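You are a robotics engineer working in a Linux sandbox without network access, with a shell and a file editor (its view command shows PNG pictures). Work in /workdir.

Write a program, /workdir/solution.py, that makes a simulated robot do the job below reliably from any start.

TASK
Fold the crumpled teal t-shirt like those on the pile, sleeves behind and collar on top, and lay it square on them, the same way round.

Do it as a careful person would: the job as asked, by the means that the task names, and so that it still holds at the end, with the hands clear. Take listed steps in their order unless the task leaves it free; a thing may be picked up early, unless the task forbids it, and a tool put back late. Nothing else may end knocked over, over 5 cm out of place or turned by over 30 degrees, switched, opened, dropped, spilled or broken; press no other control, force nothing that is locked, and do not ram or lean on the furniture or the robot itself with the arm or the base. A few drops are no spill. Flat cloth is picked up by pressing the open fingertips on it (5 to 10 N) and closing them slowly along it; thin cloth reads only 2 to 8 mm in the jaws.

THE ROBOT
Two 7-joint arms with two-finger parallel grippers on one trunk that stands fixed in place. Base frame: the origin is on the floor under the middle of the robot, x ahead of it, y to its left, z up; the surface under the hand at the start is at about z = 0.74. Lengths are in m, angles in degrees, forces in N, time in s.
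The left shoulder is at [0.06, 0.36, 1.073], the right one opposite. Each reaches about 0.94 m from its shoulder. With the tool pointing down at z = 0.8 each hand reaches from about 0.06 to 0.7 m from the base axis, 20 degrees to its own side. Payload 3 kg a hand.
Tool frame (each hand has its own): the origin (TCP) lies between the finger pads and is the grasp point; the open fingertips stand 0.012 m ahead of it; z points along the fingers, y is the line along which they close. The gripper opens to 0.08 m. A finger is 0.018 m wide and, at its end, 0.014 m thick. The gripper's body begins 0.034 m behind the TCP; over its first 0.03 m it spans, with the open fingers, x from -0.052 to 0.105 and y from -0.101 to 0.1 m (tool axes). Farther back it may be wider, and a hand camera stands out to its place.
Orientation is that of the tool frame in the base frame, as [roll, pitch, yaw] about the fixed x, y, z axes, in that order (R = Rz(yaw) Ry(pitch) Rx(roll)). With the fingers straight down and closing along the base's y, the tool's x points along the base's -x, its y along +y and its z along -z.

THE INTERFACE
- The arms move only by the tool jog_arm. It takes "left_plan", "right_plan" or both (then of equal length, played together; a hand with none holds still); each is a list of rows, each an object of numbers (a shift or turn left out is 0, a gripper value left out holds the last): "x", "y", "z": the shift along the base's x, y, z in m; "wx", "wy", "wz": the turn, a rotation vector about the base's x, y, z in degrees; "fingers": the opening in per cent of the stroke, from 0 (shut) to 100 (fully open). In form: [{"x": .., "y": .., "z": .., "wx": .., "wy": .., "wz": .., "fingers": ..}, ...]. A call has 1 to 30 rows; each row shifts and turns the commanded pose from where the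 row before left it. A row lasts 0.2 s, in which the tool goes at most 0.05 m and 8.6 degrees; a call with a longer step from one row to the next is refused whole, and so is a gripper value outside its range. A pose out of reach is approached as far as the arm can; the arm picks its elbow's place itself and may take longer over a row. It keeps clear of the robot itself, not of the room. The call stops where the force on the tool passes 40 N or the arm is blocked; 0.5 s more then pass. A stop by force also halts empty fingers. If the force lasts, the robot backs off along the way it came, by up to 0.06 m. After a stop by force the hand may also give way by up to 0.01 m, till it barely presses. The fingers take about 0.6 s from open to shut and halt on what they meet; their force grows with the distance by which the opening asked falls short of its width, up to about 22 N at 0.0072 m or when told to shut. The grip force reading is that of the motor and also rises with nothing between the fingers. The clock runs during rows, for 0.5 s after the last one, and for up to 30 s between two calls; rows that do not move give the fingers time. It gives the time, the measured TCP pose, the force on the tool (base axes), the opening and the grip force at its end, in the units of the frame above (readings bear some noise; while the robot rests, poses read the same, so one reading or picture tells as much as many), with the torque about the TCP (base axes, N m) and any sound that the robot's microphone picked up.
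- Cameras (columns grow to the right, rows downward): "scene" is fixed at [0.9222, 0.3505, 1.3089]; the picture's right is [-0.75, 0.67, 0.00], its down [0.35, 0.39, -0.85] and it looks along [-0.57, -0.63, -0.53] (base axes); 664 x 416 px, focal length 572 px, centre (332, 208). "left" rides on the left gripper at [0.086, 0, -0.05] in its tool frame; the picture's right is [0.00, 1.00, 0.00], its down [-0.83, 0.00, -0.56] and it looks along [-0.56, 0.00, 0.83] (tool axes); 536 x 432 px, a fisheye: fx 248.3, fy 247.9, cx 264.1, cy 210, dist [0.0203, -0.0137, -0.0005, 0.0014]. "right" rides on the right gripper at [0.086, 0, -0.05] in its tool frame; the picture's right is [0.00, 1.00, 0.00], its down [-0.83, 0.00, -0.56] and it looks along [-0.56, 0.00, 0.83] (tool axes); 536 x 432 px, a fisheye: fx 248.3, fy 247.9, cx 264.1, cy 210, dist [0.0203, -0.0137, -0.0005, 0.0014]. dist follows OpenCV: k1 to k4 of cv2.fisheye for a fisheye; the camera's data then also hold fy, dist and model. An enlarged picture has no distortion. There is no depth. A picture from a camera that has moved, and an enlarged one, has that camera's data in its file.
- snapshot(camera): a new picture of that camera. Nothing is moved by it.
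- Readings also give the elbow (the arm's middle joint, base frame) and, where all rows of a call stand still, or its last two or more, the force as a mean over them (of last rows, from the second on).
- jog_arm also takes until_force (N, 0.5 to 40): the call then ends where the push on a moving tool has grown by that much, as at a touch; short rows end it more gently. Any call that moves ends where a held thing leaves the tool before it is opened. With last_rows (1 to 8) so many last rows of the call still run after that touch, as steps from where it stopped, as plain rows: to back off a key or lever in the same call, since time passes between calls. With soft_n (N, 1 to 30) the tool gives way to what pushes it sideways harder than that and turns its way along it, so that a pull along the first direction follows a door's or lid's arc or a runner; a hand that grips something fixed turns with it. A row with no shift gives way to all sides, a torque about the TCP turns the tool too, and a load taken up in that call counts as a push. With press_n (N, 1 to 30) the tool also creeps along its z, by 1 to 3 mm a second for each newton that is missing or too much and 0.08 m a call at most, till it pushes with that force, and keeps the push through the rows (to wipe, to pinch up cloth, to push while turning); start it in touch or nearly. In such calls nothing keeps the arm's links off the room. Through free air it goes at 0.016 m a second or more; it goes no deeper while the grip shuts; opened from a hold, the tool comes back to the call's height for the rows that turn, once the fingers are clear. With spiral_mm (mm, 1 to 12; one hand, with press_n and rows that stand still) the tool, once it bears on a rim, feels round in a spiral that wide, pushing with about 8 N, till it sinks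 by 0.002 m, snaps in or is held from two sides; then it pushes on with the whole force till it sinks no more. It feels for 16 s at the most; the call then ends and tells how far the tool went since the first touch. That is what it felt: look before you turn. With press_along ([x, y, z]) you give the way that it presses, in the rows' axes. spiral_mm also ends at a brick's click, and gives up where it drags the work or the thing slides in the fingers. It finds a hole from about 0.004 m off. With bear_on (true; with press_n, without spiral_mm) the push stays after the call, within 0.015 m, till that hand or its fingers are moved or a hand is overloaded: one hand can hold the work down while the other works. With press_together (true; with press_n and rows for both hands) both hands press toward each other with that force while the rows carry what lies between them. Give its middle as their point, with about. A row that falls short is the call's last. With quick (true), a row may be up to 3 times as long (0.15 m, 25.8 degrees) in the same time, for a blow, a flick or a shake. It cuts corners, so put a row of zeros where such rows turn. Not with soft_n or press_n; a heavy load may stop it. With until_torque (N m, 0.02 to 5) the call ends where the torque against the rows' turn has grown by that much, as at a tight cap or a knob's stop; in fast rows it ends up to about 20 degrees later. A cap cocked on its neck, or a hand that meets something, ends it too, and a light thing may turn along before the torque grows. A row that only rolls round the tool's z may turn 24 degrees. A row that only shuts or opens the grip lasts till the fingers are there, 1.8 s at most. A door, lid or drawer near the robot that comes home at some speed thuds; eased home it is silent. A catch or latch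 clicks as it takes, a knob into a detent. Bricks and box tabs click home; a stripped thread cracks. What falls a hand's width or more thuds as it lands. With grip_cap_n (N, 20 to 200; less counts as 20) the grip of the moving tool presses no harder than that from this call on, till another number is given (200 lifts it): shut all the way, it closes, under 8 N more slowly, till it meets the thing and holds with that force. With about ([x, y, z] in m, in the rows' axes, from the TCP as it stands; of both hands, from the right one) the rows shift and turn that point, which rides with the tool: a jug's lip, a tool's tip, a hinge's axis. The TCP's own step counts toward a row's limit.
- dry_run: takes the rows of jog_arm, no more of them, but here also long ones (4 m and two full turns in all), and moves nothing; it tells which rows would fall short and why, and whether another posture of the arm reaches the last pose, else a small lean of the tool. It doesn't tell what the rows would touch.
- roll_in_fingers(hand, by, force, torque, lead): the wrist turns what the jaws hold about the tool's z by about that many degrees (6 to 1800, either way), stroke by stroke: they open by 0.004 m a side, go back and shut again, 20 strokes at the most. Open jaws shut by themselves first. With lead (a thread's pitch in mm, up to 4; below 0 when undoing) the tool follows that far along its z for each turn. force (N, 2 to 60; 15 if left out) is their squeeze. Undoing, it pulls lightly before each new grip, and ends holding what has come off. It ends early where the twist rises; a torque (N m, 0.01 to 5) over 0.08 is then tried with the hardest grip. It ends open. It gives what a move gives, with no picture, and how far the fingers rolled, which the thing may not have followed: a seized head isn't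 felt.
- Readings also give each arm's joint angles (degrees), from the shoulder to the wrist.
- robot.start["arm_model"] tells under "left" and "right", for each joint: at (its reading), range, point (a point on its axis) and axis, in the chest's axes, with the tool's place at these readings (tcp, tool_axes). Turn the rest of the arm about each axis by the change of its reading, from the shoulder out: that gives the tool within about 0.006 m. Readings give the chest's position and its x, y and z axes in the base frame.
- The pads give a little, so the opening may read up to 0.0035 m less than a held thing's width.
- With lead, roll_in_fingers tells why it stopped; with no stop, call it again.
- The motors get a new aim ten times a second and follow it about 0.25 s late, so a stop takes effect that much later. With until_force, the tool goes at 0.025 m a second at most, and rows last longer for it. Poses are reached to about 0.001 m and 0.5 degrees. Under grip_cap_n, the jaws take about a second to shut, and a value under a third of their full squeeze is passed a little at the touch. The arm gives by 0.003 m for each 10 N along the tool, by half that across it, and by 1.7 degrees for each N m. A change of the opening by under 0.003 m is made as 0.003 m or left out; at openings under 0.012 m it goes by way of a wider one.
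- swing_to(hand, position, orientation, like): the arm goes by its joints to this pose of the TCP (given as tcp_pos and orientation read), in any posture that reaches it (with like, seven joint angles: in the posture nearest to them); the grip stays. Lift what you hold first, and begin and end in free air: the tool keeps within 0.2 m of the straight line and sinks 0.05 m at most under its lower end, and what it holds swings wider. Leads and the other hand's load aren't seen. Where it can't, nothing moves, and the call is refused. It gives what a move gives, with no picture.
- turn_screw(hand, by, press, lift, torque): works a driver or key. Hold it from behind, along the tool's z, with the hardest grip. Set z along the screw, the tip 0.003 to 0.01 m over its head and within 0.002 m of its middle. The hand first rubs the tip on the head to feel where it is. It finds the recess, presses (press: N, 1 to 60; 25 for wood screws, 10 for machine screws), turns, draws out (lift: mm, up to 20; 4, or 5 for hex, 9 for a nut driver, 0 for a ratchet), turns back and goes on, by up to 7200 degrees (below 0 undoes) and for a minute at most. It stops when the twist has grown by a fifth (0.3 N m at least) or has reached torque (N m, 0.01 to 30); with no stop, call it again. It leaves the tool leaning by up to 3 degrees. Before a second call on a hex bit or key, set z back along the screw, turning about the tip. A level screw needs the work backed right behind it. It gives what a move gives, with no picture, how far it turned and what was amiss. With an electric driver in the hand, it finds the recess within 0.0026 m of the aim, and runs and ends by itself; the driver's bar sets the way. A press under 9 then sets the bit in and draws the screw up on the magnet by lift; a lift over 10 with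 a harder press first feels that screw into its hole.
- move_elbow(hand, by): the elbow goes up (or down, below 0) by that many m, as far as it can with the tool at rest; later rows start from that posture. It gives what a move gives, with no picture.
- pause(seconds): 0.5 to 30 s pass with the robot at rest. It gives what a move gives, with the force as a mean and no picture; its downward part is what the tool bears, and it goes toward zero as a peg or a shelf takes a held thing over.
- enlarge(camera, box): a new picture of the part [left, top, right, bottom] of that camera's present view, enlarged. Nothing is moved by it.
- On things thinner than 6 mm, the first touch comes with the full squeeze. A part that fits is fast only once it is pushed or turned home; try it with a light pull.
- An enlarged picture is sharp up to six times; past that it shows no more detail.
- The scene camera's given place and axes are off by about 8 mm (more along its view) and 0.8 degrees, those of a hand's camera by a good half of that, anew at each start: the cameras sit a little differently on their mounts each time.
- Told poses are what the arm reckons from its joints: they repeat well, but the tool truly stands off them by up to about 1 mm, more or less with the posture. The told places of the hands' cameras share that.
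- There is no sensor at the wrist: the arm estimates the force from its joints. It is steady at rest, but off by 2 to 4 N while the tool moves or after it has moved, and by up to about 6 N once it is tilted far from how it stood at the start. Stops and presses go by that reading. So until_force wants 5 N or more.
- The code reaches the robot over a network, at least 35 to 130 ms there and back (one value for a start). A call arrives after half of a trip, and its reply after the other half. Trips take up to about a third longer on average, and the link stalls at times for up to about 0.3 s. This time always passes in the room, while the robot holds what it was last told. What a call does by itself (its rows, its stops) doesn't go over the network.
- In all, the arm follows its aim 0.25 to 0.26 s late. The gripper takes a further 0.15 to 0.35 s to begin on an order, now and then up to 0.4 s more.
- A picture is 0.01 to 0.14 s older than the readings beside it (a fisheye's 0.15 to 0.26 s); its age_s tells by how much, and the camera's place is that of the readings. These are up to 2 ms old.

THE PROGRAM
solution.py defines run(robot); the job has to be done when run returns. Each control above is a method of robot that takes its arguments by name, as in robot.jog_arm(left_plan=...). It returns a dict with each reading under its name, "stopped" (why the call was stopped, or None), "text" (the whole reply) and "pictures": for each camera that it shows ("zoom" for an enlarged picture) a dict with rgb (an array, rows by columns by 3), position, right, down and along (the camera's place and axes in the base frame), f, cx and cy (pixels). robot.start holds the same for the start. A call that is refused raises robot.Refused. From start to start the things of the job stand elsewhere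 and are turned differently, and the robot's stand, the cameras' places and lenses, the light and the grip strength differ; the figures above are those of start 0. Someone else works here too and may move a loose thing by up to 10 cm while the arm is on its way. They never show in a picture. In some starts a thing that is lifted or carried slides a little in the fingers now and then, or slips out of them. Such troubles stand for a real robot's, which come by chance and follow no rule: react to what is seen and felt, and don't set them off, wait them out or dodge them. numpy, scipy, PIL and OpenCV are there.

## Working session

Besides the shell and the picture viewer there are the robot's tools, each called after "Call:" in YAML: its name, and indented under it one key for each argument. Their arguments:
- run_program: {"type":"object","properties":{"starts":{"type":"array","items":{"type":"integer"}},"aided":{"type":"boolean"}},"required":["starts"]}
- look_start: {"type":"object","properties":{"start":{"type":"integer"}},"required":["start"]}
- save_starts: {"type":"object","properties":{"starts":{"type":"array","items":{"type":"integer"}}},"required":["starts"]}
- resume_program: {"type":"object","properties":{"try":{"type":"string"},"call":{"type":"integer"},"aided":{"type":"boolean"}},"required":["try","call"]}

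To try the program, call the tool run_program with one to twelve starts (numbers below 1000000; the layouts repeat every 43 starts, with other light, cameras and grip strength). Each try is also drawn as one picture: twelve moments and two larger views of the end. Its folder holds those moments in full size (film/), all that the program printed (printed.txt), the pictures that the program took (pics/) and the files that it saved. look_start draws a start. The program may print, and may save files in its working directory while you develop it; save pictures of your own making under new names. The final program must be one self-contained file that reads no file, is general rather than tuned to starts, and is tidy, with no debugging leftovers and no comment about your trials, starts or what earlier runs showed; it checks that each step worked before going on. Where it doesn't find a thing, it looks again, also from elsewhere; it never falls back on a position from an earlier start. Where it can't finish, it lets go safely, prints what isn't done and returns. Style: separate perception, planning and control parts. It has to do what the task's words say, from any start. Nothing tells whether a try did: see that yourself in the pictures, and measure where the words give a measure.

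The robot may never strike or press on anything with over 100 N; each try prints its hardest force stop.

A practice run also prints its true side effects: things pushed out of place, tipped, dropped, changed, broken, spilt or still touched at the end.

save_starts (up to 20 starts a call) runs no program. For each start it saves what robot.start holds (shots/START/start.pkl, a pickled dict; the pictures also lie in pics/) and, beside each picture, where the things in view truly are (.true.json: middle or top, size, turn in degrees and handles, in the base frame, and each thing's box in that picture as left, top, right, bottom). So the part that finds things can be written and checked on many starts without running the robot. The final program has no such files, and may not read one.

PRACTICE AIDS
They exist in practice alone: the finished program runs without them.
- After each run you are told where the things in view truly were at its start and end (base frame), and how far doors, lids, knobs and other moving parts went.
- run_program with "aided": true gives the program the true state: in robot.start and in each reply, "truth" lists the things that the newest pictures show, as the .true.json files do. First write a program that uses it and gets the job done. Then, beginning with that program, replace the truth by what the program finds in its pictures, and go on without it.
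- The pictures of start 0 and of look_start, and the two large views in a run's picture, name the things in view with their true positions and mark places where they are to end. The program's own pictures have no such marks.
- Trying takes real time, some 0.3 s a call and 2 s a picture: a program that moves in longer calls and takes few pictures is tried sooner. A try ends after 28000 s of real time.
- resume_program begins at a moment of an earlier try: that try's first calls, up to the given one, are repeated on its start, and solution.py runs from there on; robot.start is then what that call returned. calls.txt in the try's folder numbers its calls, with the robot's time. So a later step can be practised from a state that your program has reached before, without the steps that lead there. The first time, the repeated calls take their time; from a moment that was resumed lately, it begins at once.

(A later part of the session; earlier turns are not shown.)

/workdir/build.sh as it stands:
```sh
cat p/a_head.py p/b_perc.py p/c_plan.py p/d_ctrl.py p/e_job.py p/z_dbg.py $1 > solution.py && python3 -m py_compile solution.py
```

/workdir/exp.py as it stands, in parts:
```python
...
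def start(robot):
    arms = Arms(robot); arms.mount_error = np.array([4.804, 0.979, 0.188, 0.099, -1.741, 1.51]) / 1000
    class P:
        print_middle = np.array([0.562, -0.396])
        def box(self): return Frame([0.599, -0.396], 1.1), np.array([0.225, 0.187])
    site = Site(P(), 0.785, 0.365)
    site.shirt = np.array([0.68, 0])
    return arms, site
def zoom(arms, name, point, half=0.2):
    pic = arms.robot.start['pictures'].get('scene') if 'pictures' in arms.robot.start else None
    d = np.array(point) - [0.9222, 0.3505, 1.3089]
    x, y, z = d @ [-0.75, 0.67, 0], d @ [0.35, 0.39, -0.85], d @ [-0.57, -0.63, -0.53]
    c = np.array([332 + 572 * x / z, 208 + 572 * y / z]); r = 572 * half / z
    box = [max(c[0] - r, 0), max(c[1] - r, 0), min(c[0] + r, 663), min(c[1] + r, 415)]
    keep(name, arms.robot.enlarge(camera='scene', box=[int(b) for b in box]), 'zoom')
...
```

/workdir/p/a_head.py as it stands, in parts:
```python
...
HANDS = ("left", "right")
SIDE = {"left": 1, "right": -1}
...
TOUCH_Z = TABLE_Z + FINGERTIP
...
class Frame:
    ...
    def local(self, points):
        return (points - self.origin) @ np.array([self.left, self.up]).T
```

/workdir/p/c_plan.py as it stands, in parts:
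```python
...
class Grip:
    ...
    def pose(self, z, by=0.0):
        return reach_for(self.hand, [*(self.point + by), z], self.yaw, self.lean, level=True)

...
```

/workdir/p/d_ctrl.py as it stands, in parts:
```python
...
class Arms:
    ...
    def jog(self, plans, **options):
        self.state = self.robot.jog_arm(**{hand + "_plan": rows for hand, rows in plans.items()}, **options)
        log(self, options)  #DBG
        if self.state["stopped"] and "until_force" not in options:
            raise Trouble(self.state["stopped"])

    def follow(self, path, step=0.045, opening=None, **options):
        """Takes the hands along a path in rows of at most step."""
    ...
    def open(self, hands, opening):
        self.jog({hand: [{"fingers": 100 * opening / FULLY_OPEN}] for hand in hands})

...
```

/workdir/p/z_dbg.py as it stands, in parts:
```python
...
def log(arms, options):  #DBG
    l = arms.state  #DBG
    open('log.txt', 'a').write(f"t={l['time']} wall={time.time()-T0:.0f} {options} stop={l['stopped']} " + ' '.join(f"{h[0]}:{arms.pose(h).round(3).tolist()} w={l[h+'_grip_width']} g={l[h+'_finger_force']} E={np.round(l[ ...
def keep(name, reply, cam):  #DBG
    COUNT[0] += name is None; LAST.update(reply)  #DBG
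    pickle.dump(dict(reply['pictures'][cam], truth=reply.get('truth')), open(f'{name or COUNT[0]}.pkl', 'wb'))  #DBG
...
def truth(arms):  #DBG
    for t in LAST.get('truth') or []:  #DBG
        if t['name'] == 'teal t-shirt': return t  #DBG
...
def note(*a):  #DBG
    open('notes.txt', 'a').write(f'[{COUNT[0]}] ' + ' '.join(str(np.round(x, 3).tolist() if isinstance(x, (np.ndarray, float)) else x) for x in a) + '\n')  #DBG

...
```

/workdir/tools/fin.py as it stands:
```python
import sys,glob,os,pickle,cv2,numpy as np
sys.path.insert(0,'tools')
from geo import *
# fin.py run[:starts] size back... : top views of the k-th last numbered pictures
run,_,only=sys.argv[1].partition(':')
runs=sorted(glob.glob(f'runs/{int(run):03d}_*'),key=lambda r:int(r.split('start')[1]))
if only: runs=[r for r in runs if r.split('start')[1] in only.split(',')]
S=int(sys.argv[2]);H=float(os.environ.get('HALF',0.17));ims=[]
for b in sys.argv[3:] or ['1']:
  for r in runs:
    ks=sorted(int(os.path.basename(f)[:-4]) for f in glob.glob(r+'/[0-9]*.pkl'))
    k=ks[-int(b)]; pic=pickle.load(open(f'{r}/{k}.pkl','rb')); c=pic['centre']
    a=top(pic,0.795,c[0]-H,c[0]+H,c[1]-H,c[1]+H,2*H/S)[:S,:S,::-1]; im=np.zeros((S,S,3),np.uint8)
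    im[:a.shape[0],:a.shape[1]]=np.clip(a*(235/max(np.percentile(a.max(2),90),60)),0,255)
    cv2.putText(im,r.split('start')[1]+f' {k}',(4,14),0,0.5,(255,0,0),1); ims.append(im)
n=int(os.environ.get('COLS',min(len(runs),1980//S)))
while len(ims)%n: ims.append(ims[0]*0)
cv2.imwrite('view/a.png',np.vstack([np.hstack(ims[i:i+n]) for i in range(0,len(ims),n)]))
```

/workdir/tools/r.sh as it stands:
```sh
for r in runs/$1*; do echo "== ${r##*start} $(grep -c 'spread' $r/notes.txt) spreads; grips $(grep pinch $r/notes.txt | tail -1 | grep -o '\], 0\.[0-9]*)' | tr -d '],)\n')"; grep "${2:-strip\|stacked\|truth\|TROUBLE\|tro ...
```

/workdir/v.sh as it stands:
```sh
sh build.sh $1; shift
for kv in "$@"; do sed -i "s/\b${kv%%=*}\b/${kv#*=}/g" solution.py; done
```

```bash
cd /workdir; cp -r p p_old5; sh tools/r.sh 068 "strip\|TROUBLE\|trouble\|Error" 140; for r in runs/068*; do echo ${r##*start} $(grep -o "cal .*pile" $r/notes.txt | sed 's/.*\] //') $(grep truth $r/notes.txt | tail -1 | sed 's/, /,/g; s/\b0\.\([0-9]\)/.\1/g; s/own.*neck/neck/'); done; COLS=5 python3 tools/fin.py 68 380 1
```

```text
== 13 4 spreads; grips  0.0069 0.004
[12] strip [[-.085,-.09,-.09,-.092,-.095,-.095,-.095,-.098],[.087,.089,.092,.094,.094,.093,.095,.096]] [.006,.286]
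== 14 4 spreads; grips  0.0072 0.008
[12] strip [[-.09,-.089,-.089,-.088,-.088,-.088,-.087,-.087],[.096,.091,.089,.087,.084,.082,.083,.089]] [-.001,.287]
== 26 4 spreads; grips  0.0065 0.0048
[12] strip [[-.083,-.084,-.085,-.086,-.085,-.086,-.087,-.088],[.087,.086,.085,.082,.083,.084,.085,.086]] [.003,.282]
== 30 4 spreads; grips  0.0063 0.0041
[12] strip [[-.081,-.083,-.084,-.085,-.085,-.086,-.09,-.089],[.089,.086,.084,.085,.085,.086,.089,.091]] [.009,.283]
== 35 4 spreads; grips  0.0073 0.0046
[12] strip [[-.089,-.087,-.087,-.087,-.085,-.084,-.084,-.084],[.087,.087,.087,.085,.083,.082,.084,.086]] [-.001,.291]
== 36 4 spreads; grips  0.0076 0.0044
[12] strip [[-.079,-.08,-.081,-.08,-.082,-.085,-.088,-.089],[.089,.086,.081,.08,.077,.075,.082,.089]] [.001,.291]
== 38 4 spreads; grips  0.0072 0.0087
[12] strip [[-.09,-.089,-.088,-.089,-.088,-.087,-.087,-.086],[.089,.089,.086,.085,.084,.083,.083,.088]] [-.001,.291]
== 40 4 spreads; grips  0.0068 0.0059
[12] strip [[-.084,-.083,-.082,-.081,-.081,-.082,-.083,-.084],[.088,.085,.082,.081,.081,.082,.083,.086]] [-.002,.29]
== 6 4 spreads; grips  0.0072 0.0072
[12] strip [[-.088,-.089,-.088,-.085,-.086,-.088,-.091,-.092],[.091,.089,.088,.087,.086,.087,.087,.092]] [.002,.289]
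== 7 4 spreads; grips  0.0061 0.0043
[12] strip [[-.083,-.081,-.083,-.085,-.085,-.088,-.09,-.09],[.083,.083,.083,.083,.085,.084,.086,.09]] [-.0,.289]
13 0.784 0.132 pile [23] truth [[.095,-.105],[-.095,-.091],[-.084,.099],[.11,.092]] neck [.012,.11] .818 est [-.002,.002]
14 0.783 0.227 pile [18] truth [[-.087,-.11],[-.094,.094],[.09,.094],[.08,-.106]] neck [-.004,.101] .817 est [-.001,-.002]
26 0.783 0.247 pile [18] truth [[-.091,-.106],[-.096,.091],[.086,.103],[.083,-.1]] neck [-.01,.116] .82 est [.0,-.004]
30 0.783 0.221 pile [18] truth [[.084,-.117],[-.084,-.107],[-.078,.102],[.096,.093]] neck [.008,.114] .821 est [-.001,-.005]
35 0.784 0.144 pile [18] truth [[-.089,-.1],[-.093,.101],[.084,.099],[.077,-.11]] neck [-.003,.106] .822 est [-.002,-.002]
36 0.783 0.25 pile [18] truth [[-.087,-.1],[-.103,.088],[.086,.098],[.075,-.106]] neck [-.007,.11] .821 est [-.005,.002]
38 0.784 0.382 pile [19] truth [[.066,-.114],[-.09,-.094],[-.105,.099],[.094,.098]] neck [-.002,.108] .814 est [-.002,.001]
40 0.784 0.491 pile [18] truth [[-.076,-.101],[-.087,.105],[.092,.096],[.079,-.1]] neck [.003,.107] .82 est [-.005,-.003]
6 0.784 0.088 pile [18] truth [[.08,-.103],[-.081,-.106],[-.081,.095],[.094,.094]] neck [.006,.101] .821 est [-.0,.001]
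7 0.783 0.361 pile [19] truth [[.078,-.106],[-.092,-.103],[-.094,.106],[.083,.104]] neck [-.006,.117] .82 est [-.002,-.002]
```

View /workdir/view/a.png

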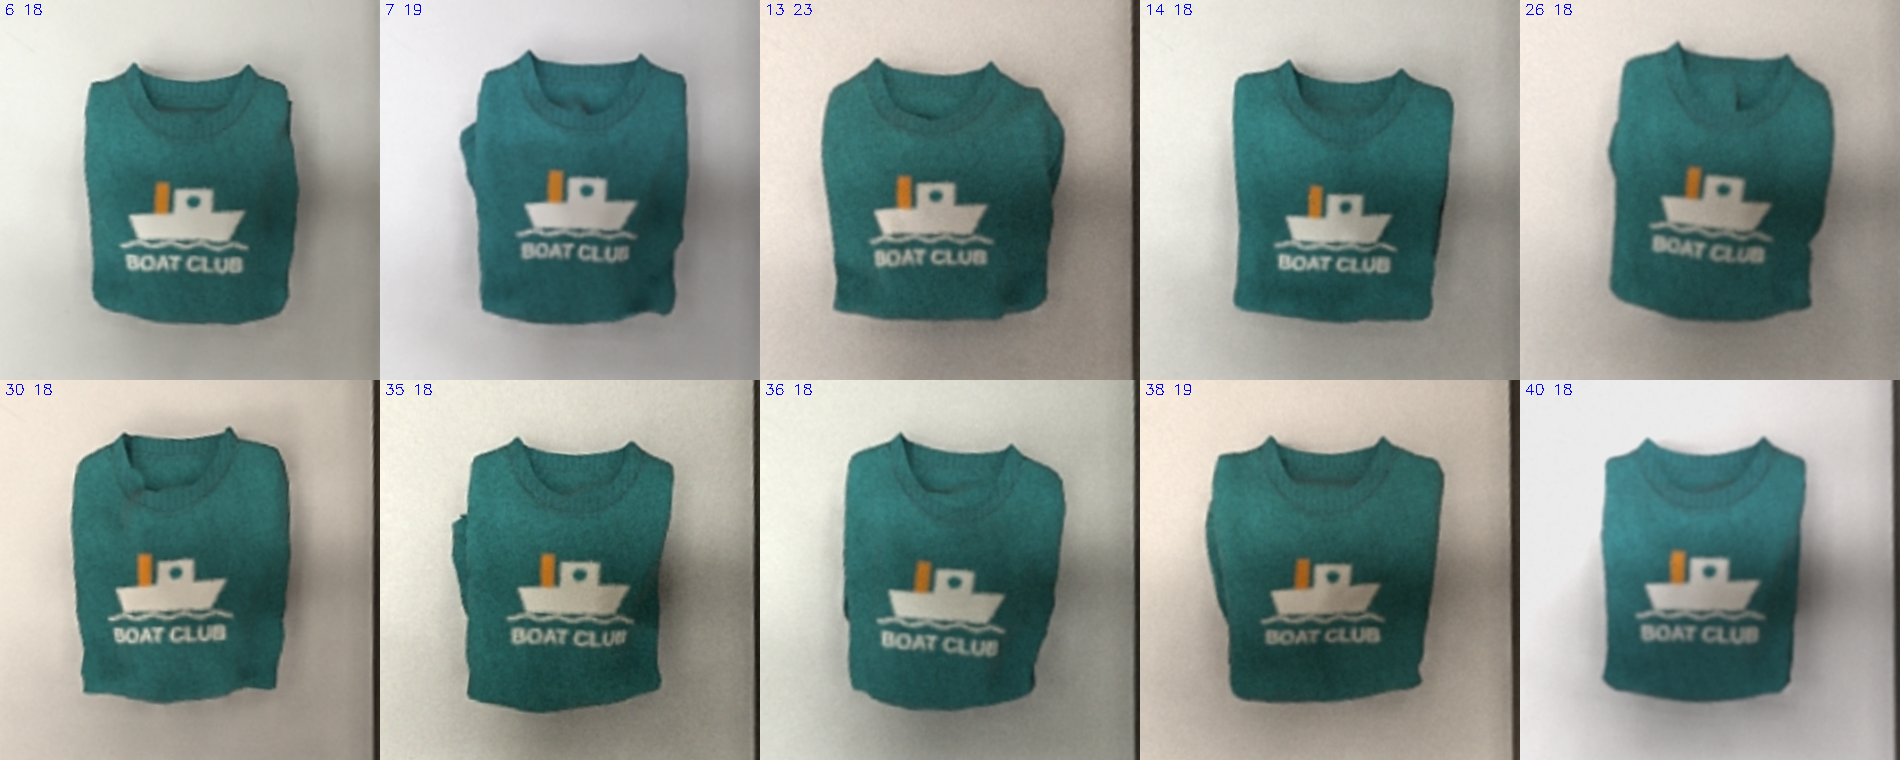

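```bash
cd /workdir; python3 - <<'E'
import glob,re,ast
for r in sorted(glob.glob('runs/05[79]*')+glob.glob('runs/06[28]*')):
    L=open(r+'/notes.txt').read().split('\n')
    for i,l in enumerate(L):
        if '] strip' in l:
            own=[x for x in L[:i] if '  own' in x][-2:]
            p=next((x for x in L[i:] if 'pinch' in x),None)
            d=ast.literal_eval(p[p.index('{'):])
            if len(d)<2 or not own: continue
            o=ast.literal_eval(own[-1][own[-1].index('[['):]); o0=ast.literal_eval(own[0][own[0].index('[['):])
            s=ast.literal_eval(l[l.index('[['):l.index(']]')+2])
            print(r[5:].replace('_start',':').ljust(7),'L %.1f R %.1f'%(d['left'][1]*1e3,d['right'][1]*1e3),'y %.3f %.3f z %.3f %.3f'%(d['left'][0][1],d['right'][0][1],d['left'][0][2],d['right'][0][2]),'edges %.3f %.3f'%(s[1][3],s[0][3]),'H0 %.3f H1 %.3f(%.3f) S0 %.3f S1 %.3f,%.2f'%(o[0][0],o[1][0],o0[1][0],o[3][0],o[2][0],o[2][1]))
E
```

```text
057:1   L 7.6 R 8.3 y 0.046 -0.053 z 0.758 0.758 edges 0.089 -0.088 H0 0.095 H1 -0.055(-0.055) S0 0.050 S1 -0.022,0.32
057:10  L 5.3 R 6.5 y 0.036 -0.062 z 0.757 0.757 edges 0.086 -0.088 H0 0.054 H1 -0.033(-0.044) S0 0.039 S1 -0.008,0.35
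057:16  L 7.6 R 7.8 y 0.039 -0.068 z 0.758 0.758 edges 0.093 -0.089 H0 0.051 H1 -0.068(-0.067) S0 0.045 S1 -0.018,0.33
057:19  L 6.5 R 4.4 y 0.046 -0.061 z 0.757 0.756 edges 0.092 -0.088 H0 0.028 H1 -0.032(-0.037) S0 0.036 S1 -0.016,0.34
057:22  L 7.8 R 6.7 y 0.040 -0.056 z 0.758 0.757 edges 0.083 -0.089 H0 0.041 H1 -0.064(-0.074) S0 0.050 S1 0.005,0.34
057:23  L 7.9 R 7.6 y 0.056 -0.058 z 0.758 0.756 edges 0.093 -0.097 H0 0.074 H1 -0.059(-0.062) S0 0.063 S1 -0.025,0.35
057:27  L 7.2 R 7.2 y 0.050 -0.054 z 0.759 0.758 edges 0.089 -0.091 H0 0.055 H1 -0.039(-0.043) S0 0.031 S1 -0.026,0.33
057:34  L 7.3 R 7.2 y 0.036 -0.061 z 0.759 0.758 edges 0.088 -0.086 H0 0.044 H1 -0.067(-0.067) S0 0.032 S1 -0.018,0.34
059:12  L 6.6 R 7.3 y 0.055 -0.059 z 0.758 0.758 edges 0.089 -0.093 H0 0.047 H1 -0.049(-0.049) S0 0.029 S1 -0.019,0.34
059:12  L 6.6 R 7.0 y 0.048 -0.056 z 0.758 0.757 edges 0.089 -0.083 H0 0.072 H1 -0.036(-0.042) S0 0.047 S1 -0.021,0.35
059:13  L 6.5 R 7.9 y 0.055 -0.041 z 0.757 0.758 edges 0.078 -0.082 H0 0.079 H1 -0.049(-0.055) S0 0.051 S1 -0.010,0.34
059:25  L 4.1 R 7.6 y 0.040 -0.066 z 0.756 0.758 edges 0.088 -0.090 H0 0.041 H1 -0.047(-0.053) S0 0.036 S1 -0.044,0.33
059:3   L 6.4 R 8.0 y 0.042 -0.061 z 0.758 0.758 edges 0.085 -0.087 H0 0.076 H1 -0.050(-0.052) S0 0.055 S1 -0.017,0.31
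059:3   L 6.8 R 6.4 y 0.047 -0.052 z 0.758 0.756 edges 0.083 -0.085 H0 0.091 H1 -0.020(-0.033) S0 0.057 S1 -0.011,0.33
059:44  L 6.7 R 6.7 y 0.056 -0.055 z 0.757 0.759 edges 0.091 -0.092 H0 0.070 H1 -0.041(-0.048) S0 0.045 S1 -0.029,0.34
059:45  L 6.1 R 8.7 y 0.046 -0.059 z 0.758 0.758 edges 0.089 -0.085 H0 0.046 H1 -0.045(-0.052) S0 0.027 S1 -0.014,0.34
059:45  L 6.6 R 7.3 y 0.040 -0.065 z 0.757 0.756 edges 0.085 -0.087 H0 0.036 H1 -0.039(-0.051) S0 0.033 S1 -0.023,0.34
059:65  L 6.5 R 6.7 y 0.053 -0.051 z 0.757 0.757 edges 0.085 -0.083 H0 0.036 H1 -0.050(-0.056) S0 0.040 S1 -0.024,0.34
059:8   L 8.3 R 7.6 y 0.028 -0.078 z 0.758 0.758 edges 0.084 -0.086 H0 0.071 H1 -0.040(-0.047) S0 0.059 S1 -0.001,0.33
062:12  L 7.3 R 4.6 y 0.032 -0.068 z 0.758 0.756 edges 0.084 -0.084 H0 0.055 H1 -0.024(-0.031) S0 0.048 S1 -0.009,0.35
062:13  L 7.2 R 7.9 y 0.042 -0.060 z 0.759 0.758 edges 0.083 -0.085 H0 0.035 H1 -0.044(-0.042) S0 0.040 S1 -0.014,0.35
062:13  L 7.3 R 6.7 y 0.039 -0.062 z 0.758 0.758 edges 0.081 -0.085 H0 0.034 H1 -0.029(-0.031) S0 0.048 S1 -0.013,0.35
062:21  L 5.7 R 6.2 y 0.033 -0.059 z 0.757 0.758 edges 0.078 -0.076 H0 0.044 H1 -0.026(-0.028) S0 0.045 S1 0.008,0.36
062:3   L 7.0 R 4.2 y 0.035 -0.074 z 0.758 0.756 edges 0.083 -0.088 H0 0.068 H1 -0.016(-0.023) S0 0.049 S1 -0.001,0.34
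062:45  L 7.1 R 7.8 y 0.044 -0.065 z 0.759 0.758 edges 0.086 -0.086 H0 0.044 H1 -0.024(-0.031) S0 0.062 S1 0.002,0.35
062:65  L 6.5 R 6.3 y 0.053 -0.044 z 0.758 0.757 edges 0.081 -0.081 H0 0.084 H1 -0.053(-0.059) S0 0.043 S1 0.002,0.35
062:7   L 6.5 R 7.6 y 0.052 -0.057 z 0.759 0.758 edges 0.086 -0.090 H0 0.041 H1 -0.053(-0.057) S0 0.039 S1 -0.018,0.34
062:7   L 7.2 R 8.6 y 0.046 -0.070 z 0.759 0.760 edges 0.089 -0.091 H0 0.038 H1 -0.039(-0.038) S0 0.032 S1 -0.023,0.35
062:9   L 6.5 R 6.0 y 0.035 -0.066 z 0.758 0.759 edges 0.082 -0.083 H0 0.054 H1 -0.069(-0.075) S0 0.060 S1 0.002,0.35
068:13  L 6.9 R 4.0 y 0.050 -0.073 z 0.758 0.757 edges 0.094 -0.092 H0 0.042 H1 -0.068(-0.065) S0 0.031 S1 -0.022,0.33
068:14  L 7.2 R 8.0 y 0.049 -0.058 z 0.759 0.759 edges 0.087 -0.088 H0 0.048 H1 -0.036(-0.036) S0 0.039 S1 -0.018,0.35
068:26  L 6.5 R 4.8 y 0.039 -0.063 z 0.758 0.757 edges 0.082 -0.086 H0 0.038 H1 -0.017(-0.026) S0 0.037 S1 -0.020,0.34
068:30  L 6.3 R 4.1 y 0.039 -0.066 z 0.757 0.756 edges 0.085 -0.085 H0 0.039 H1 -0.036(-0.042) S0 0.049 S1 -0.019,0.35
068:35  L 7.3 R 4.6 y 0.051 -0.050 z 0.758 0.757 edges 0.085 -0.087 H0 0.048 H1 -0.029(-0.030) S0 0.040 S1 -0.017,0.36
068:36  L 7.6 R 4.4 y 0.036 -0.058 z 0.757 0.757 edges 0.080 -0.080 H0 0.044 H1 -0.022(-0.023) S0 0.039 S1 -0.021,0.35
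068:38  L 7.2 R 8.7 y 0.040 -0.067 z 0.759 0.758 edges 0.085 -0.089 H0 0.035 H1 -0.035(-0.035) S0 0.040 S1 -0.007,0.35
068:40  L 6.8 R 5.9 y 0.052 -0.044 z 0.759 0.758 edges 0.081 -0.081 H0 0.061 H1 -0.057(-0.058) S0 0.044 S1 -0.021,0.36
068:6   L 7.2 R 7.2 y 0.042 -0.066 z 0.758 0.757 edges 0.087 -0.085 H0 0.036 H1 -0.031(-0.032) S0 0.044 S1 -0.014,0.35
068:7   L 6.1 R 4.3 y 0.054 -0.052 z 0.759 0.757 edges 0.083 -0.085 H0 0.051 H1 -0.021(-0.024) S0 0.059 S1 -0.003,0.33
```

```bash
cd /workdir; for s in 35 7 36; do n=$(grep -n "press_n" runs/068_start$s/log.txt | tail -1 | cut -d: -f1); t=$(sed -n "$((n-2))p" runs/068_start$s/log.txt | sed 's/t=\([0-9.]*\) .*/\1/'); grep " $t s" runs/068_start$s/calls.txt; sed -n "$((n-2)),$((n))p" runs/068_start$s/log.txt | sed 's/, /,/g; s/wall=[0-9]*//; s/E=[^ ]* //g' | cut -c1-260; grep pushed runs/068_start$s/notes.txt | head -2; done
cat > exp_p.py <<'E'
def report(arms, site, tag, cam='right'):
    keep(tag, arms.robot.snapshot(camera=cam), cam)
    t = truth(arms)
    if t: note(tag, 'neck', site.pile.local(np.array(t['neck'][:2])), 'corners', site.pile.local(np.array(t['corners'])[:, :2]), 'own', site.pile.local(np.array(t['own_corners'])[:, :2]), t['top_z'])
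def main(robot):
    arms, site = start(robot); site.top = 0.784
    base = {h: arms.pose(h) for h in HANDS}
    def at(z, inward=0.0, lean=17):
        out = {}
        for h in HANDS:
            p = base[h].copy(); p[2] = z; p[1] -= SIDE[h] * inward; p[5] = -SIDE[h] * lean; out[h] = p
        return out
    arms.follow([at(TOUCH_Z + 0.03, INWARD, LEAN)], opening=OPENING)
    arms.follow([at(TOUCH_Z + 0.007, INWARD, LEAN)], until_force=12)
    arms.jog({h: [{}] * 4 for h in HANDS}, press_n=PRESS)
    note('pressed', [(arms.pose(h)[2].round(4), arms.state[h + '_mean force']) for h in HANDS])
    arms.jog({h: ROWS for h in HANDS}, press_n=PRESS)
    note('closed', [(arms.pose(h)[2].round(4), arms.state[h + '_grip_width']) for h in HANDS])
    arms.follow([at(TOUCH_Z + 0.1, INWARD, 17)], step=0.025)
    for h in HANDS: keep(h[0], arms.robot.snapshot(camera=h), h)
E
cat exp_h.py exp_p.py > exp.py; sh v.sh exp.py INWARD=0.0 LEAN=17 OPENING=0.07 PRESS=7 'ROWS=[{"fingers": 0}]'
```

```text
121 292.7 s jog_arm
t=292.7  {} stop=None l:[0.598,0.053,0.795,-89.955,0.304,-17.0] w=0.07 g=0.1 q3=24.4 r:[0.599,-0.053,0.794,90.03,-0.203,16.9] w=0.07 g=0.0 q3=2.5 
t=294.6  {'until_force': 12} stop=None l:[0.598,0.053,0.76,-89.87,0.233,-17.1] w=0.07 g=0.1 q3=23.8 r:[0.598,-0.053,0.762,90.07,0.173,17.1] w=0.07 g=0.1 q3=4.4 
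t=301.0  {'press_n': 7} stop=None l:[0.6,0.051,0.758,-89.555,0.424,-17.097] w=0.0073 g=21.1 q3=23.5 r:[0.599,-0.05,0.757,90.14,0.346,17.201] w=0.0046 g=43.1 q3=4.8 
[14] pushed [0.0, 1.0] 0.239 [0.449, -0.214] 2.291 True
[17] pushed [-0.0, -1.0] 0.232 [0.447, -0.445] -2.246 True
129 317.7 s jog_arm
t=317.7  {} stop=None l:[0.66,0.054,0.794,-89.815,-0.041,-17.2] w=0.0698 g=0.1 q3=19.1 r:[0.66,-0.053,0.794,90.2,-0.058,16.6] w=0.0698 g=0.0 q3=2.3 
t=319.6  {'until_force': 12} stop=None l:[0.659,0.055,0.762,-89.829,-0.145,-16.701] w=0.0698 g=0.0 q3=19.3 r:[0.66,-0.053,0.761,90.215,-0.16,16.8] w=0.0698 g=0.1 q3=3.5 
t=323.4  {'press_n': 7} stop=None l:[0.66,0.054,0.759,-89.742,0.464,-16.598] w=0.0061 g=21.3 q3=19.0 r:[0.661,-0.052,0.757,90.071,0.174,16.3] w=0.0043 g=29.2 q3=3.2 the left forearm leant on something,up to 7 N
[14] pushed [0.0, 1.0] 0.289 [0.648, -0.326] 3.945 True
[15] pushed [0.0, 1.0] 0.121 [0.649, -0.204] 2.337 True
121 288.2 s jog_arm
t=288.2  {} stop=None l:[0.65,0.039,0.793,-88.485,0.549,-17.091] w=0.0697 g=0.0 q3=22.9 r:[0.652,-0.061,0.794,91.3,-0.388,17.096] w=0.0697 g=0.0 q3=1.5 
t=290.0  {'until_force': 12} stop=None l:[0.649,0.038,0.762,-89.07,0.472,-17.095] w=0.0697 g=0.0 q3=23.2 r:[0.65,-0.061,0.762,91.185,-0.257,17.098] w=0.0697 g=0.1 q3=2.7 
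t=296.3  {'press_n': 7} stop=None l:[0.65,0.036,0.757,-89.055,0.571,-16.993] w=0.0076 g=19.3 q3=22.8 r:[0.652,-0.058,0.757,90.885,-0.161,16.7] w=0.0044 g=42.1 q3=2.6 
[14] pushed [0.0, 1.0] 0.234 [0.499, -0.209] 2.337 True
[17] pushed [-0.0, -1.0] 0.237 [0.5, -0.447] 0.0 True
```

```bash
cd /workdir; grep -c "leant" runs/06[28]*/log.txt runs/05[79]*/log.txt | grep -v ":0"; grep -h "leant" runs/06[28]*/log.txt runs/05[79]*/log.txt | sed 's/, /,/g; s/wall=[0-9]*//' | cut -c1-330; echo; cat runs/06[28]*/log.txt | sed 's/.*q3=[-0-9.]* //' | sed 's/[0-9.]\+/#/g' | sort | uniq -c | sort -rn | cut -c1-200 | head; for r in runs/068*; do grep press_n $r/log.txt | tail -1 | grep -o "w=[0-9.]* g=[0-9.]*" | tr '\n' ' '; n=$(grep -n press_n $r/log.txt | tail -1 | cut -d: -f1); sed -n "$((n+1))p" $r/log.txt | grep -o "w=[0-9.]* g=[0-9.]*" | tr '\n' ' '; echo $r; done
```

```text
runs/062_start13/log.txt:1
runs/068_start13/log.txt:1
runs/068_start14/log.txt:1
runs/068_start30/log.txt:1
runs/068_start6/log.txt:2
runs/068_start7/log.txt:2
runs/057_start19/log.txt:1
runs/059_start45/log.txt:1
t=332.6  {'press_n': 7} stop=None l:[0.667,0.042,0.759,-91.885,-0.449,-16.594] w=0.0072 g=17.8 E=[0.35,0.3,1.21] q3=21.3 r:[0.663,-0.06,0.758,87.971,0.775,16.383] w=0.0079 g=20.2 E=[0.32,-0.25,1.23] q3=3.1 the right forearm leant on something,up to 8 N
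t=325.5  {'press_n': 7} stop=None l:[0.667,0.05,0.758,-92.241,-0.273,-16.902] w=0.0069 g=10.9 E=[0.34,0.27,1.22] q3=11.4 r:[0.663,-0.073,0.757,87.557,0.986,16.273] w=0.004 g=35.3 E=[0.32,-0.25,1.23] q3=3.5 the left forearm leant on something,up to 12 N
t=320.8  {'press_n': 7} stop=None l:[0.66,0.049,0.759,-89.34,0.584,-16.995] w=0.0072 g=21.0 E=[0.34,0.29,1.22] q3=18.1 r:[0.661,-0.058,0.759,90.471,0.058,16.601] w=0.008 g=25.3 E=[0.32,-0.25,1.23] q3=3.2 the right forearm leant on something,up to 9 N
t=284.5  {'press_n': 7} stop=None l:[0.66,0.039,0.757,-90.824,0.236,-17.305] w=0.0063 g=17.4 E=[0.34,0.29,1.22] q3=19.8 r:[0.659,-0.066,0.756,89.058,0.557,16.093] w=0.0041 g=16.2 E=[0.32,-0.25,1.23] q3=2.4 the right forearm leant on something,up to 9 N
t=308.1  {'press_n': 7} stop=None l:[0.659,0.042,0.758,-91.01,0.282,-17.008] w=0.0072 g=17.5 E=[0.34,0.29,1.22] q3=19.4 r:[0.657,-0.066,0.757,89.229,0.705,16.192] w=0.0072 g=21.9 E=[0.32,-0.24,1.23] q3=1.8 the left forearm leant on something,up to 14 N
t=314.7  {} stop=None l:[0.622,-0.17,0.862,-87.558,0.644,-21.792] w=0.0069 g=16.5 E=[0.32,0.21,1.21] q3=23.0 r:[0.628,-0.278,0.861,92.56,-1.289,22.465] w=0.0069 g=20.3 E=[0.26,-0.34,1.33] q3=-1.1 the right forearm leant on something,up to 6 N
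t=323.4  {'press_n': 7} stop=None l:[0.66,0.054,0.759,-89.742,0.464,-16.598] w=0.0061 g=21.3 E=[0.34,0.3,1.22] q3=19.0 r:[0.661,-0.052,0.757,90.071,0.174,16.3] w=0.0043 g=29.2 E=[0.32,-0.24,1.23] q3=3.2 the left forearm leant on something,up to 7 N
t=330.0  {} stop=None l:[0.606,-0.152,0.849,-87.558,0.652,-21.992] w=0.0058 g=21.1 E=[0.31,0.23,1.23] q3=23.9 r:[0.611,-0.26,0.849,92.52,-1.097,22.774] w=0.0043 g=29.1 E=[0.26,-0.34,1.33] q3=2.1 the right forearm leant on something,up to 5 N
t=301.8  {'press_n': 7} stop=None l:[0.662,0.046,0.757,-90.688,-0.066,-13.7] w=0.0065 g=8.9 E=[0.35,0.3,1.22] q3=20.4 r:[0.659,-0.061,0.756,89.212,0.094,14.0] w=0.0044 g=26.7 E=[0.32,-0.25,1.23] q3=3.0 the right forearm leant on something,up to 7 N
t=909.3  {'press_n': 7} stop=None l:[0.654,0.04,0.757,-91.375,-0.14,-14.001] w=0.0066 g=15.2 E=[0.35,0.3,1.22] q3=20.7 r:[0.652,-0.065,0.756,88.6,0.354,14.496] w=0.0073 g=12.4 E=[0.32,-0.25,1.24] q3=4.1 the left forearm leant on something,up to 5 N | stops so far: 1,the hardest at 40 N

   3107 
     13 stopped in row # (right hand): the force on the tool changed by as much as was asked; the commanded pose now lies on the row's line, as far along as the tool got
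      5 the right forearm leant on something, up to # N
      3 the left forearm leant on something, up to # N
      1 stopped in row # (left hand): the held thing left the tool; the commanded pose is now the measured one
w=0.0069 g=10.9 w=0.004 g=35.3 w=0.0065 g=9.6 w=0.0039 g=34.9 runs/068_start13
w=0.0072 g=21.0 w=0.008 g=25.3 w=0.007 g=19.5 w=0.0078 g=24.1 runs/068_start14
w=0.0065 g=12.3 w=0.0048 g=45.0 w=0.0061 g=10.9 w=0.0048 g=45.1 runs/068_start26
w=0.0063 g=17.4 w=0.0041 g=16.2 w=0.0062 g=17.0 w=0.0041 g=15.7 runs/068_start30
w=0.0073 g=21.1 w=0.0046 g=43.1 w=0.0073 g=20.3 w=0.0046 g=43.3 runs/068_start35
w=0.0076 g=19.3 w=0.0044 g=42.1 w=0.0074 g=18.7 w=0.0041 g=41.7 runs/068_start36
w=0.0072 g=7.5 w=0.0087 g=8.1 w=0.0068 g=7.4 w=0.008 g=6.5 runs/068_start38
w=0.0068 g=15.8 w=0.0059 g=21.8 w=0.0065 g=15.1 w=0.005 g=41.2 runs/068_start40
w=0.0072 g=17.5 w=0.0072 g=21.9 w=0.0069 g=16.5 w=0.0069 g=20.3 runs/068_start6
w=0.0061 g=21.3 w=0.0043 g=29.2 w=0.0058 g=21.1 w=0.0043 g=29.1 runs/068_start7
```

```bash
cd /workdir; cat > exp_p.py <<'E'
def main(robot):
    arms, site = start(robot); site.top = 0.784
    base = {h: arms.pose(h) for h in HANDS}
    def at(z, lean=17):
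        out = {}
        for h in HANDS:
            p = base[h].copy(); p[2] = z; p[5] = -SIDE[h] * lean; out[h] = p
        return out
    arms.follow([at(TOUCH_Z + 0.007)], until_force=12)
    arms.jog({h: [{}] * 4 for h in HANDS}, press_n=7)
    note('pressed', [(arms.pose(h).round(4), arms.state[h + '_mean force'], arms.state[h + '_wrist_torque'], arms.state[h + '_joint angles']) for h in HANDS])
    zoom(arms, 'a', [0.66, -0.05, 0.82], 0.2); zoom(arms, 'b', [0.62, 0, 1.0], 0.22); keep('c', arms.robot.snapshot(camera='scene'), 'scene')
    keep('d', arms.robot.snapshot(camera='right'), 'right')
    arms.jog({h: [{"fingers": 0}] for h in HANDS}, press_n=7)
    note('closed', [(arms.pose(h).round(4), arms.state[h + '_wrist_force'], arms.state[h + '_wrist_torque'], arms.state[h + '_grip_width']) for h in HANDS])
    zoom(arms, 'e', [0.66, -0.05, 0.82], 0.2); zoom(arms, 'f', [0.62, 0, 1.0], 0.22)
E
cat exp_h.py exp_p.py > exp.py; sh build.sh exp.py; python3 - <<'E'
import glob,re
for r in sorted(glob.glob('runs/05[79]*')+glob.glob('runs/06[28]*')):
    for l in open(r+'/log.txt'):
        if 'press_n' in l:
            p=[list(map(float,x.split(','))) for x in re.findall(r'[lr]:\[([^\]]*)\]',l)]
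            if p[0][5]<-12 and p[1][5]>12 and abs(p[0][1]-p[1][1])<0.14: print(r[6:].replace('_start',':'),'x%.3f d%.3f yaw%.0f'%(p[1][0],p[0][1]-p[1][1],p[1][3]),p[1][5].__round__(1),l.split('the ')[1][:1]+l.split('up to')[1][:3] if 'leant' in l else '-',end=' | ')
E
```

```text
57:1 x0.646 d0.099 yaw89 14.2 - | 57:10 x0.661 d0.098 yaw90 13.6 - | 57:16 x0.657 d0.107 yaw88 13.8 - | 57:19 x0.659 d0.107 yaw89 14.0 r 7  | 57:22 x0.649 d0.096 yaw90 14.0 - | 57:23 x0.661 d0.114 yaw88 14.2 - | 57:27 x0.591 d0.104 yaw91 13.8 - | 57:34 x0.660 d0.097 yaw89 13.9 - | 59:12 x0.648 d0.114 yaw91 14.4 - | 59:12 x0.648 d0.104 yaw87 13.6 - | 59:13 x0.660 d0.096 yaw92 14.3 - | 59:25 x0.658 d0.106 yaw91 13.8 - | 59:3 x0.652 d0.103 yaw91 14.1 - | 59:3 x0.644 d0.099 yaw90 13.8 - | 59:44 x0.652 d0.111 yaw92 13.8 - | 59:45 x0.644 d0.105 yaw90 13.9 - | 59:45 x0.652 d0.105 yaw89 14.5 l 5  | 59:65 x0.658 d0.104 yaw89 13.9 - | 59:8 x0.636 d0.106 yaw88 13.8 - | 62:12 x0.646 d0.100 yaw87 17.1 - | 62:13 x0.663 d0.102 yaw88 16.4 r 8  | 62:13 x0.669 d0.101 yaw89 16.4 - | 62:21 x0.651 d0.092 yaw89 17.6 - | 62:3 x0.663 d0.109 yaw92 16.2 - | 62:45 x0.649 d0.109 yaw88 17.4 - | 62:65 x0.646 d0.097 yaw92 17.0 - | 62:7 x0.660 d0.109 yaw92 16.7 - | 62:7 x0.657 d0.116 yaw89 16.8 - | 62:9 x0.653 d0.101 yaw88 16.4 - | 68:13 x0.663 d0.123 yaw88 16.3 l 12 | 68:14 x0.661 d0.107 yaw90 16.6 r 9  | 68:26 x0.658 d0.102 yaw89 16.3 - | 68:30 x0.659 d0.105 yaw89 16.1 r 9  | 68:35 x0.599 d0.101 yaw90 17.2 - | 68:36 x0.652 d0.094 yaw91 16.7 - | 68:38 x0.653 d0.107 yaw89 16.8 - | 68:40 x0.654 d0.096 yaw92 16.2 - | 68:6 x0.657 d0.108 yaw89 16.2 l 14 | 68:7 x0.661 d0.106 yaw90 16.3 l 7  | 
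```

Call:
resume_program:
  try: "runs/068_start7"
  call: 129
  aided: true

```text
start 7: the program ran to its end; ended at 326 s after 9 calls; force stops 0; side effects: ts pile was pushed out of place; ts pile is still touched; ts tee is still touched; picture: runs/069_start7/film.png
truly, at the start (base frame, m): teal t-shirt middle [0.699, -0.203, 0.766], its own corners (two of the hem, then the upper outer ends) [[0.688, -0.318, 0.742], [0.609, -0.163, 0.747], [0.673, -0.17, 0.741], [0.712, -0.248, 0.741]], the middle of its top edge [0.685, -0.134, 0.751], 22% lying open; folded teal t-shirt middle [0.65, -0.497, 0.771], turned -89.0 degrees; folded teal t-shirt middle [0.66, -0.493, 0.75], turned -91.0 degrees
truly, at the end (base frame, m): teal t-shirt middle [0.679, 0.006, 0.749], its own corners (two of the hem, then the upper outer ends) [[0.477, 0.045, 0.742], [0.484, -0.038, 0.742], [0.768, -0.008, 0.741], [0.777, 0.059, 0.741]], the middle of its top edge [0.856, 0.004, 0.742], 45% lying open; folded teal t-shirt middle [0.652, -0.204, 0.769], turned -88.0 degrees; folded teal t-shirt middle [0.662, -0.205, 0.75], turned -89.0 degrees
```

```bash
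cd /workdir; cat runs/069_start7/notes.txt | sed 's/, /,/g; s/  */ /g' | cut -c1-600; grep -o "the [a-z]* forearm.*" runs/069_start7/log.txt; COLS=3 python3 tools/m.py 69 600 a b c d e f
```

```text
[0] pressed [(array([ 6.60100e-01, 5.34000e-02, 7.59100e-01,-8.98848e+01,
 1.31700e-01,-1.72998e+01]),[0.54,2.48,4.02],[-0.28,0.2,-0.18],[6.6,48.8,19.8,101.1,3.3,25.9,-73.7]),(array([ 6.598e-01,-5.260e-02, 7.576e-01, 9.000e+01,-0.000e+00,
 1.650e+01]),[-1.61,-2.85,3.13],[-0.18,-0.11,-0.05],[22.7,46.9,3.4,99.6,26.4,29.1,-87.7])]
[0] closed [(array([ 6.60400e-01, 5.24000e-02, 7.58900e-01,-8.99388e+01,
 4.06200e-01,-1.73997e+01]),[1.2,1.7,7.9],[-0.24,0.22,-0.23],0.0068),(array([ 6.60300e-01,-5.12000e-02, 7.56900e-01, 8.99855e+01,
 1.01400e-01, 1.65000e+01]),[-0.9,-0.4,6.9],[-0.48,0.08,0.13],0.0043)]
```

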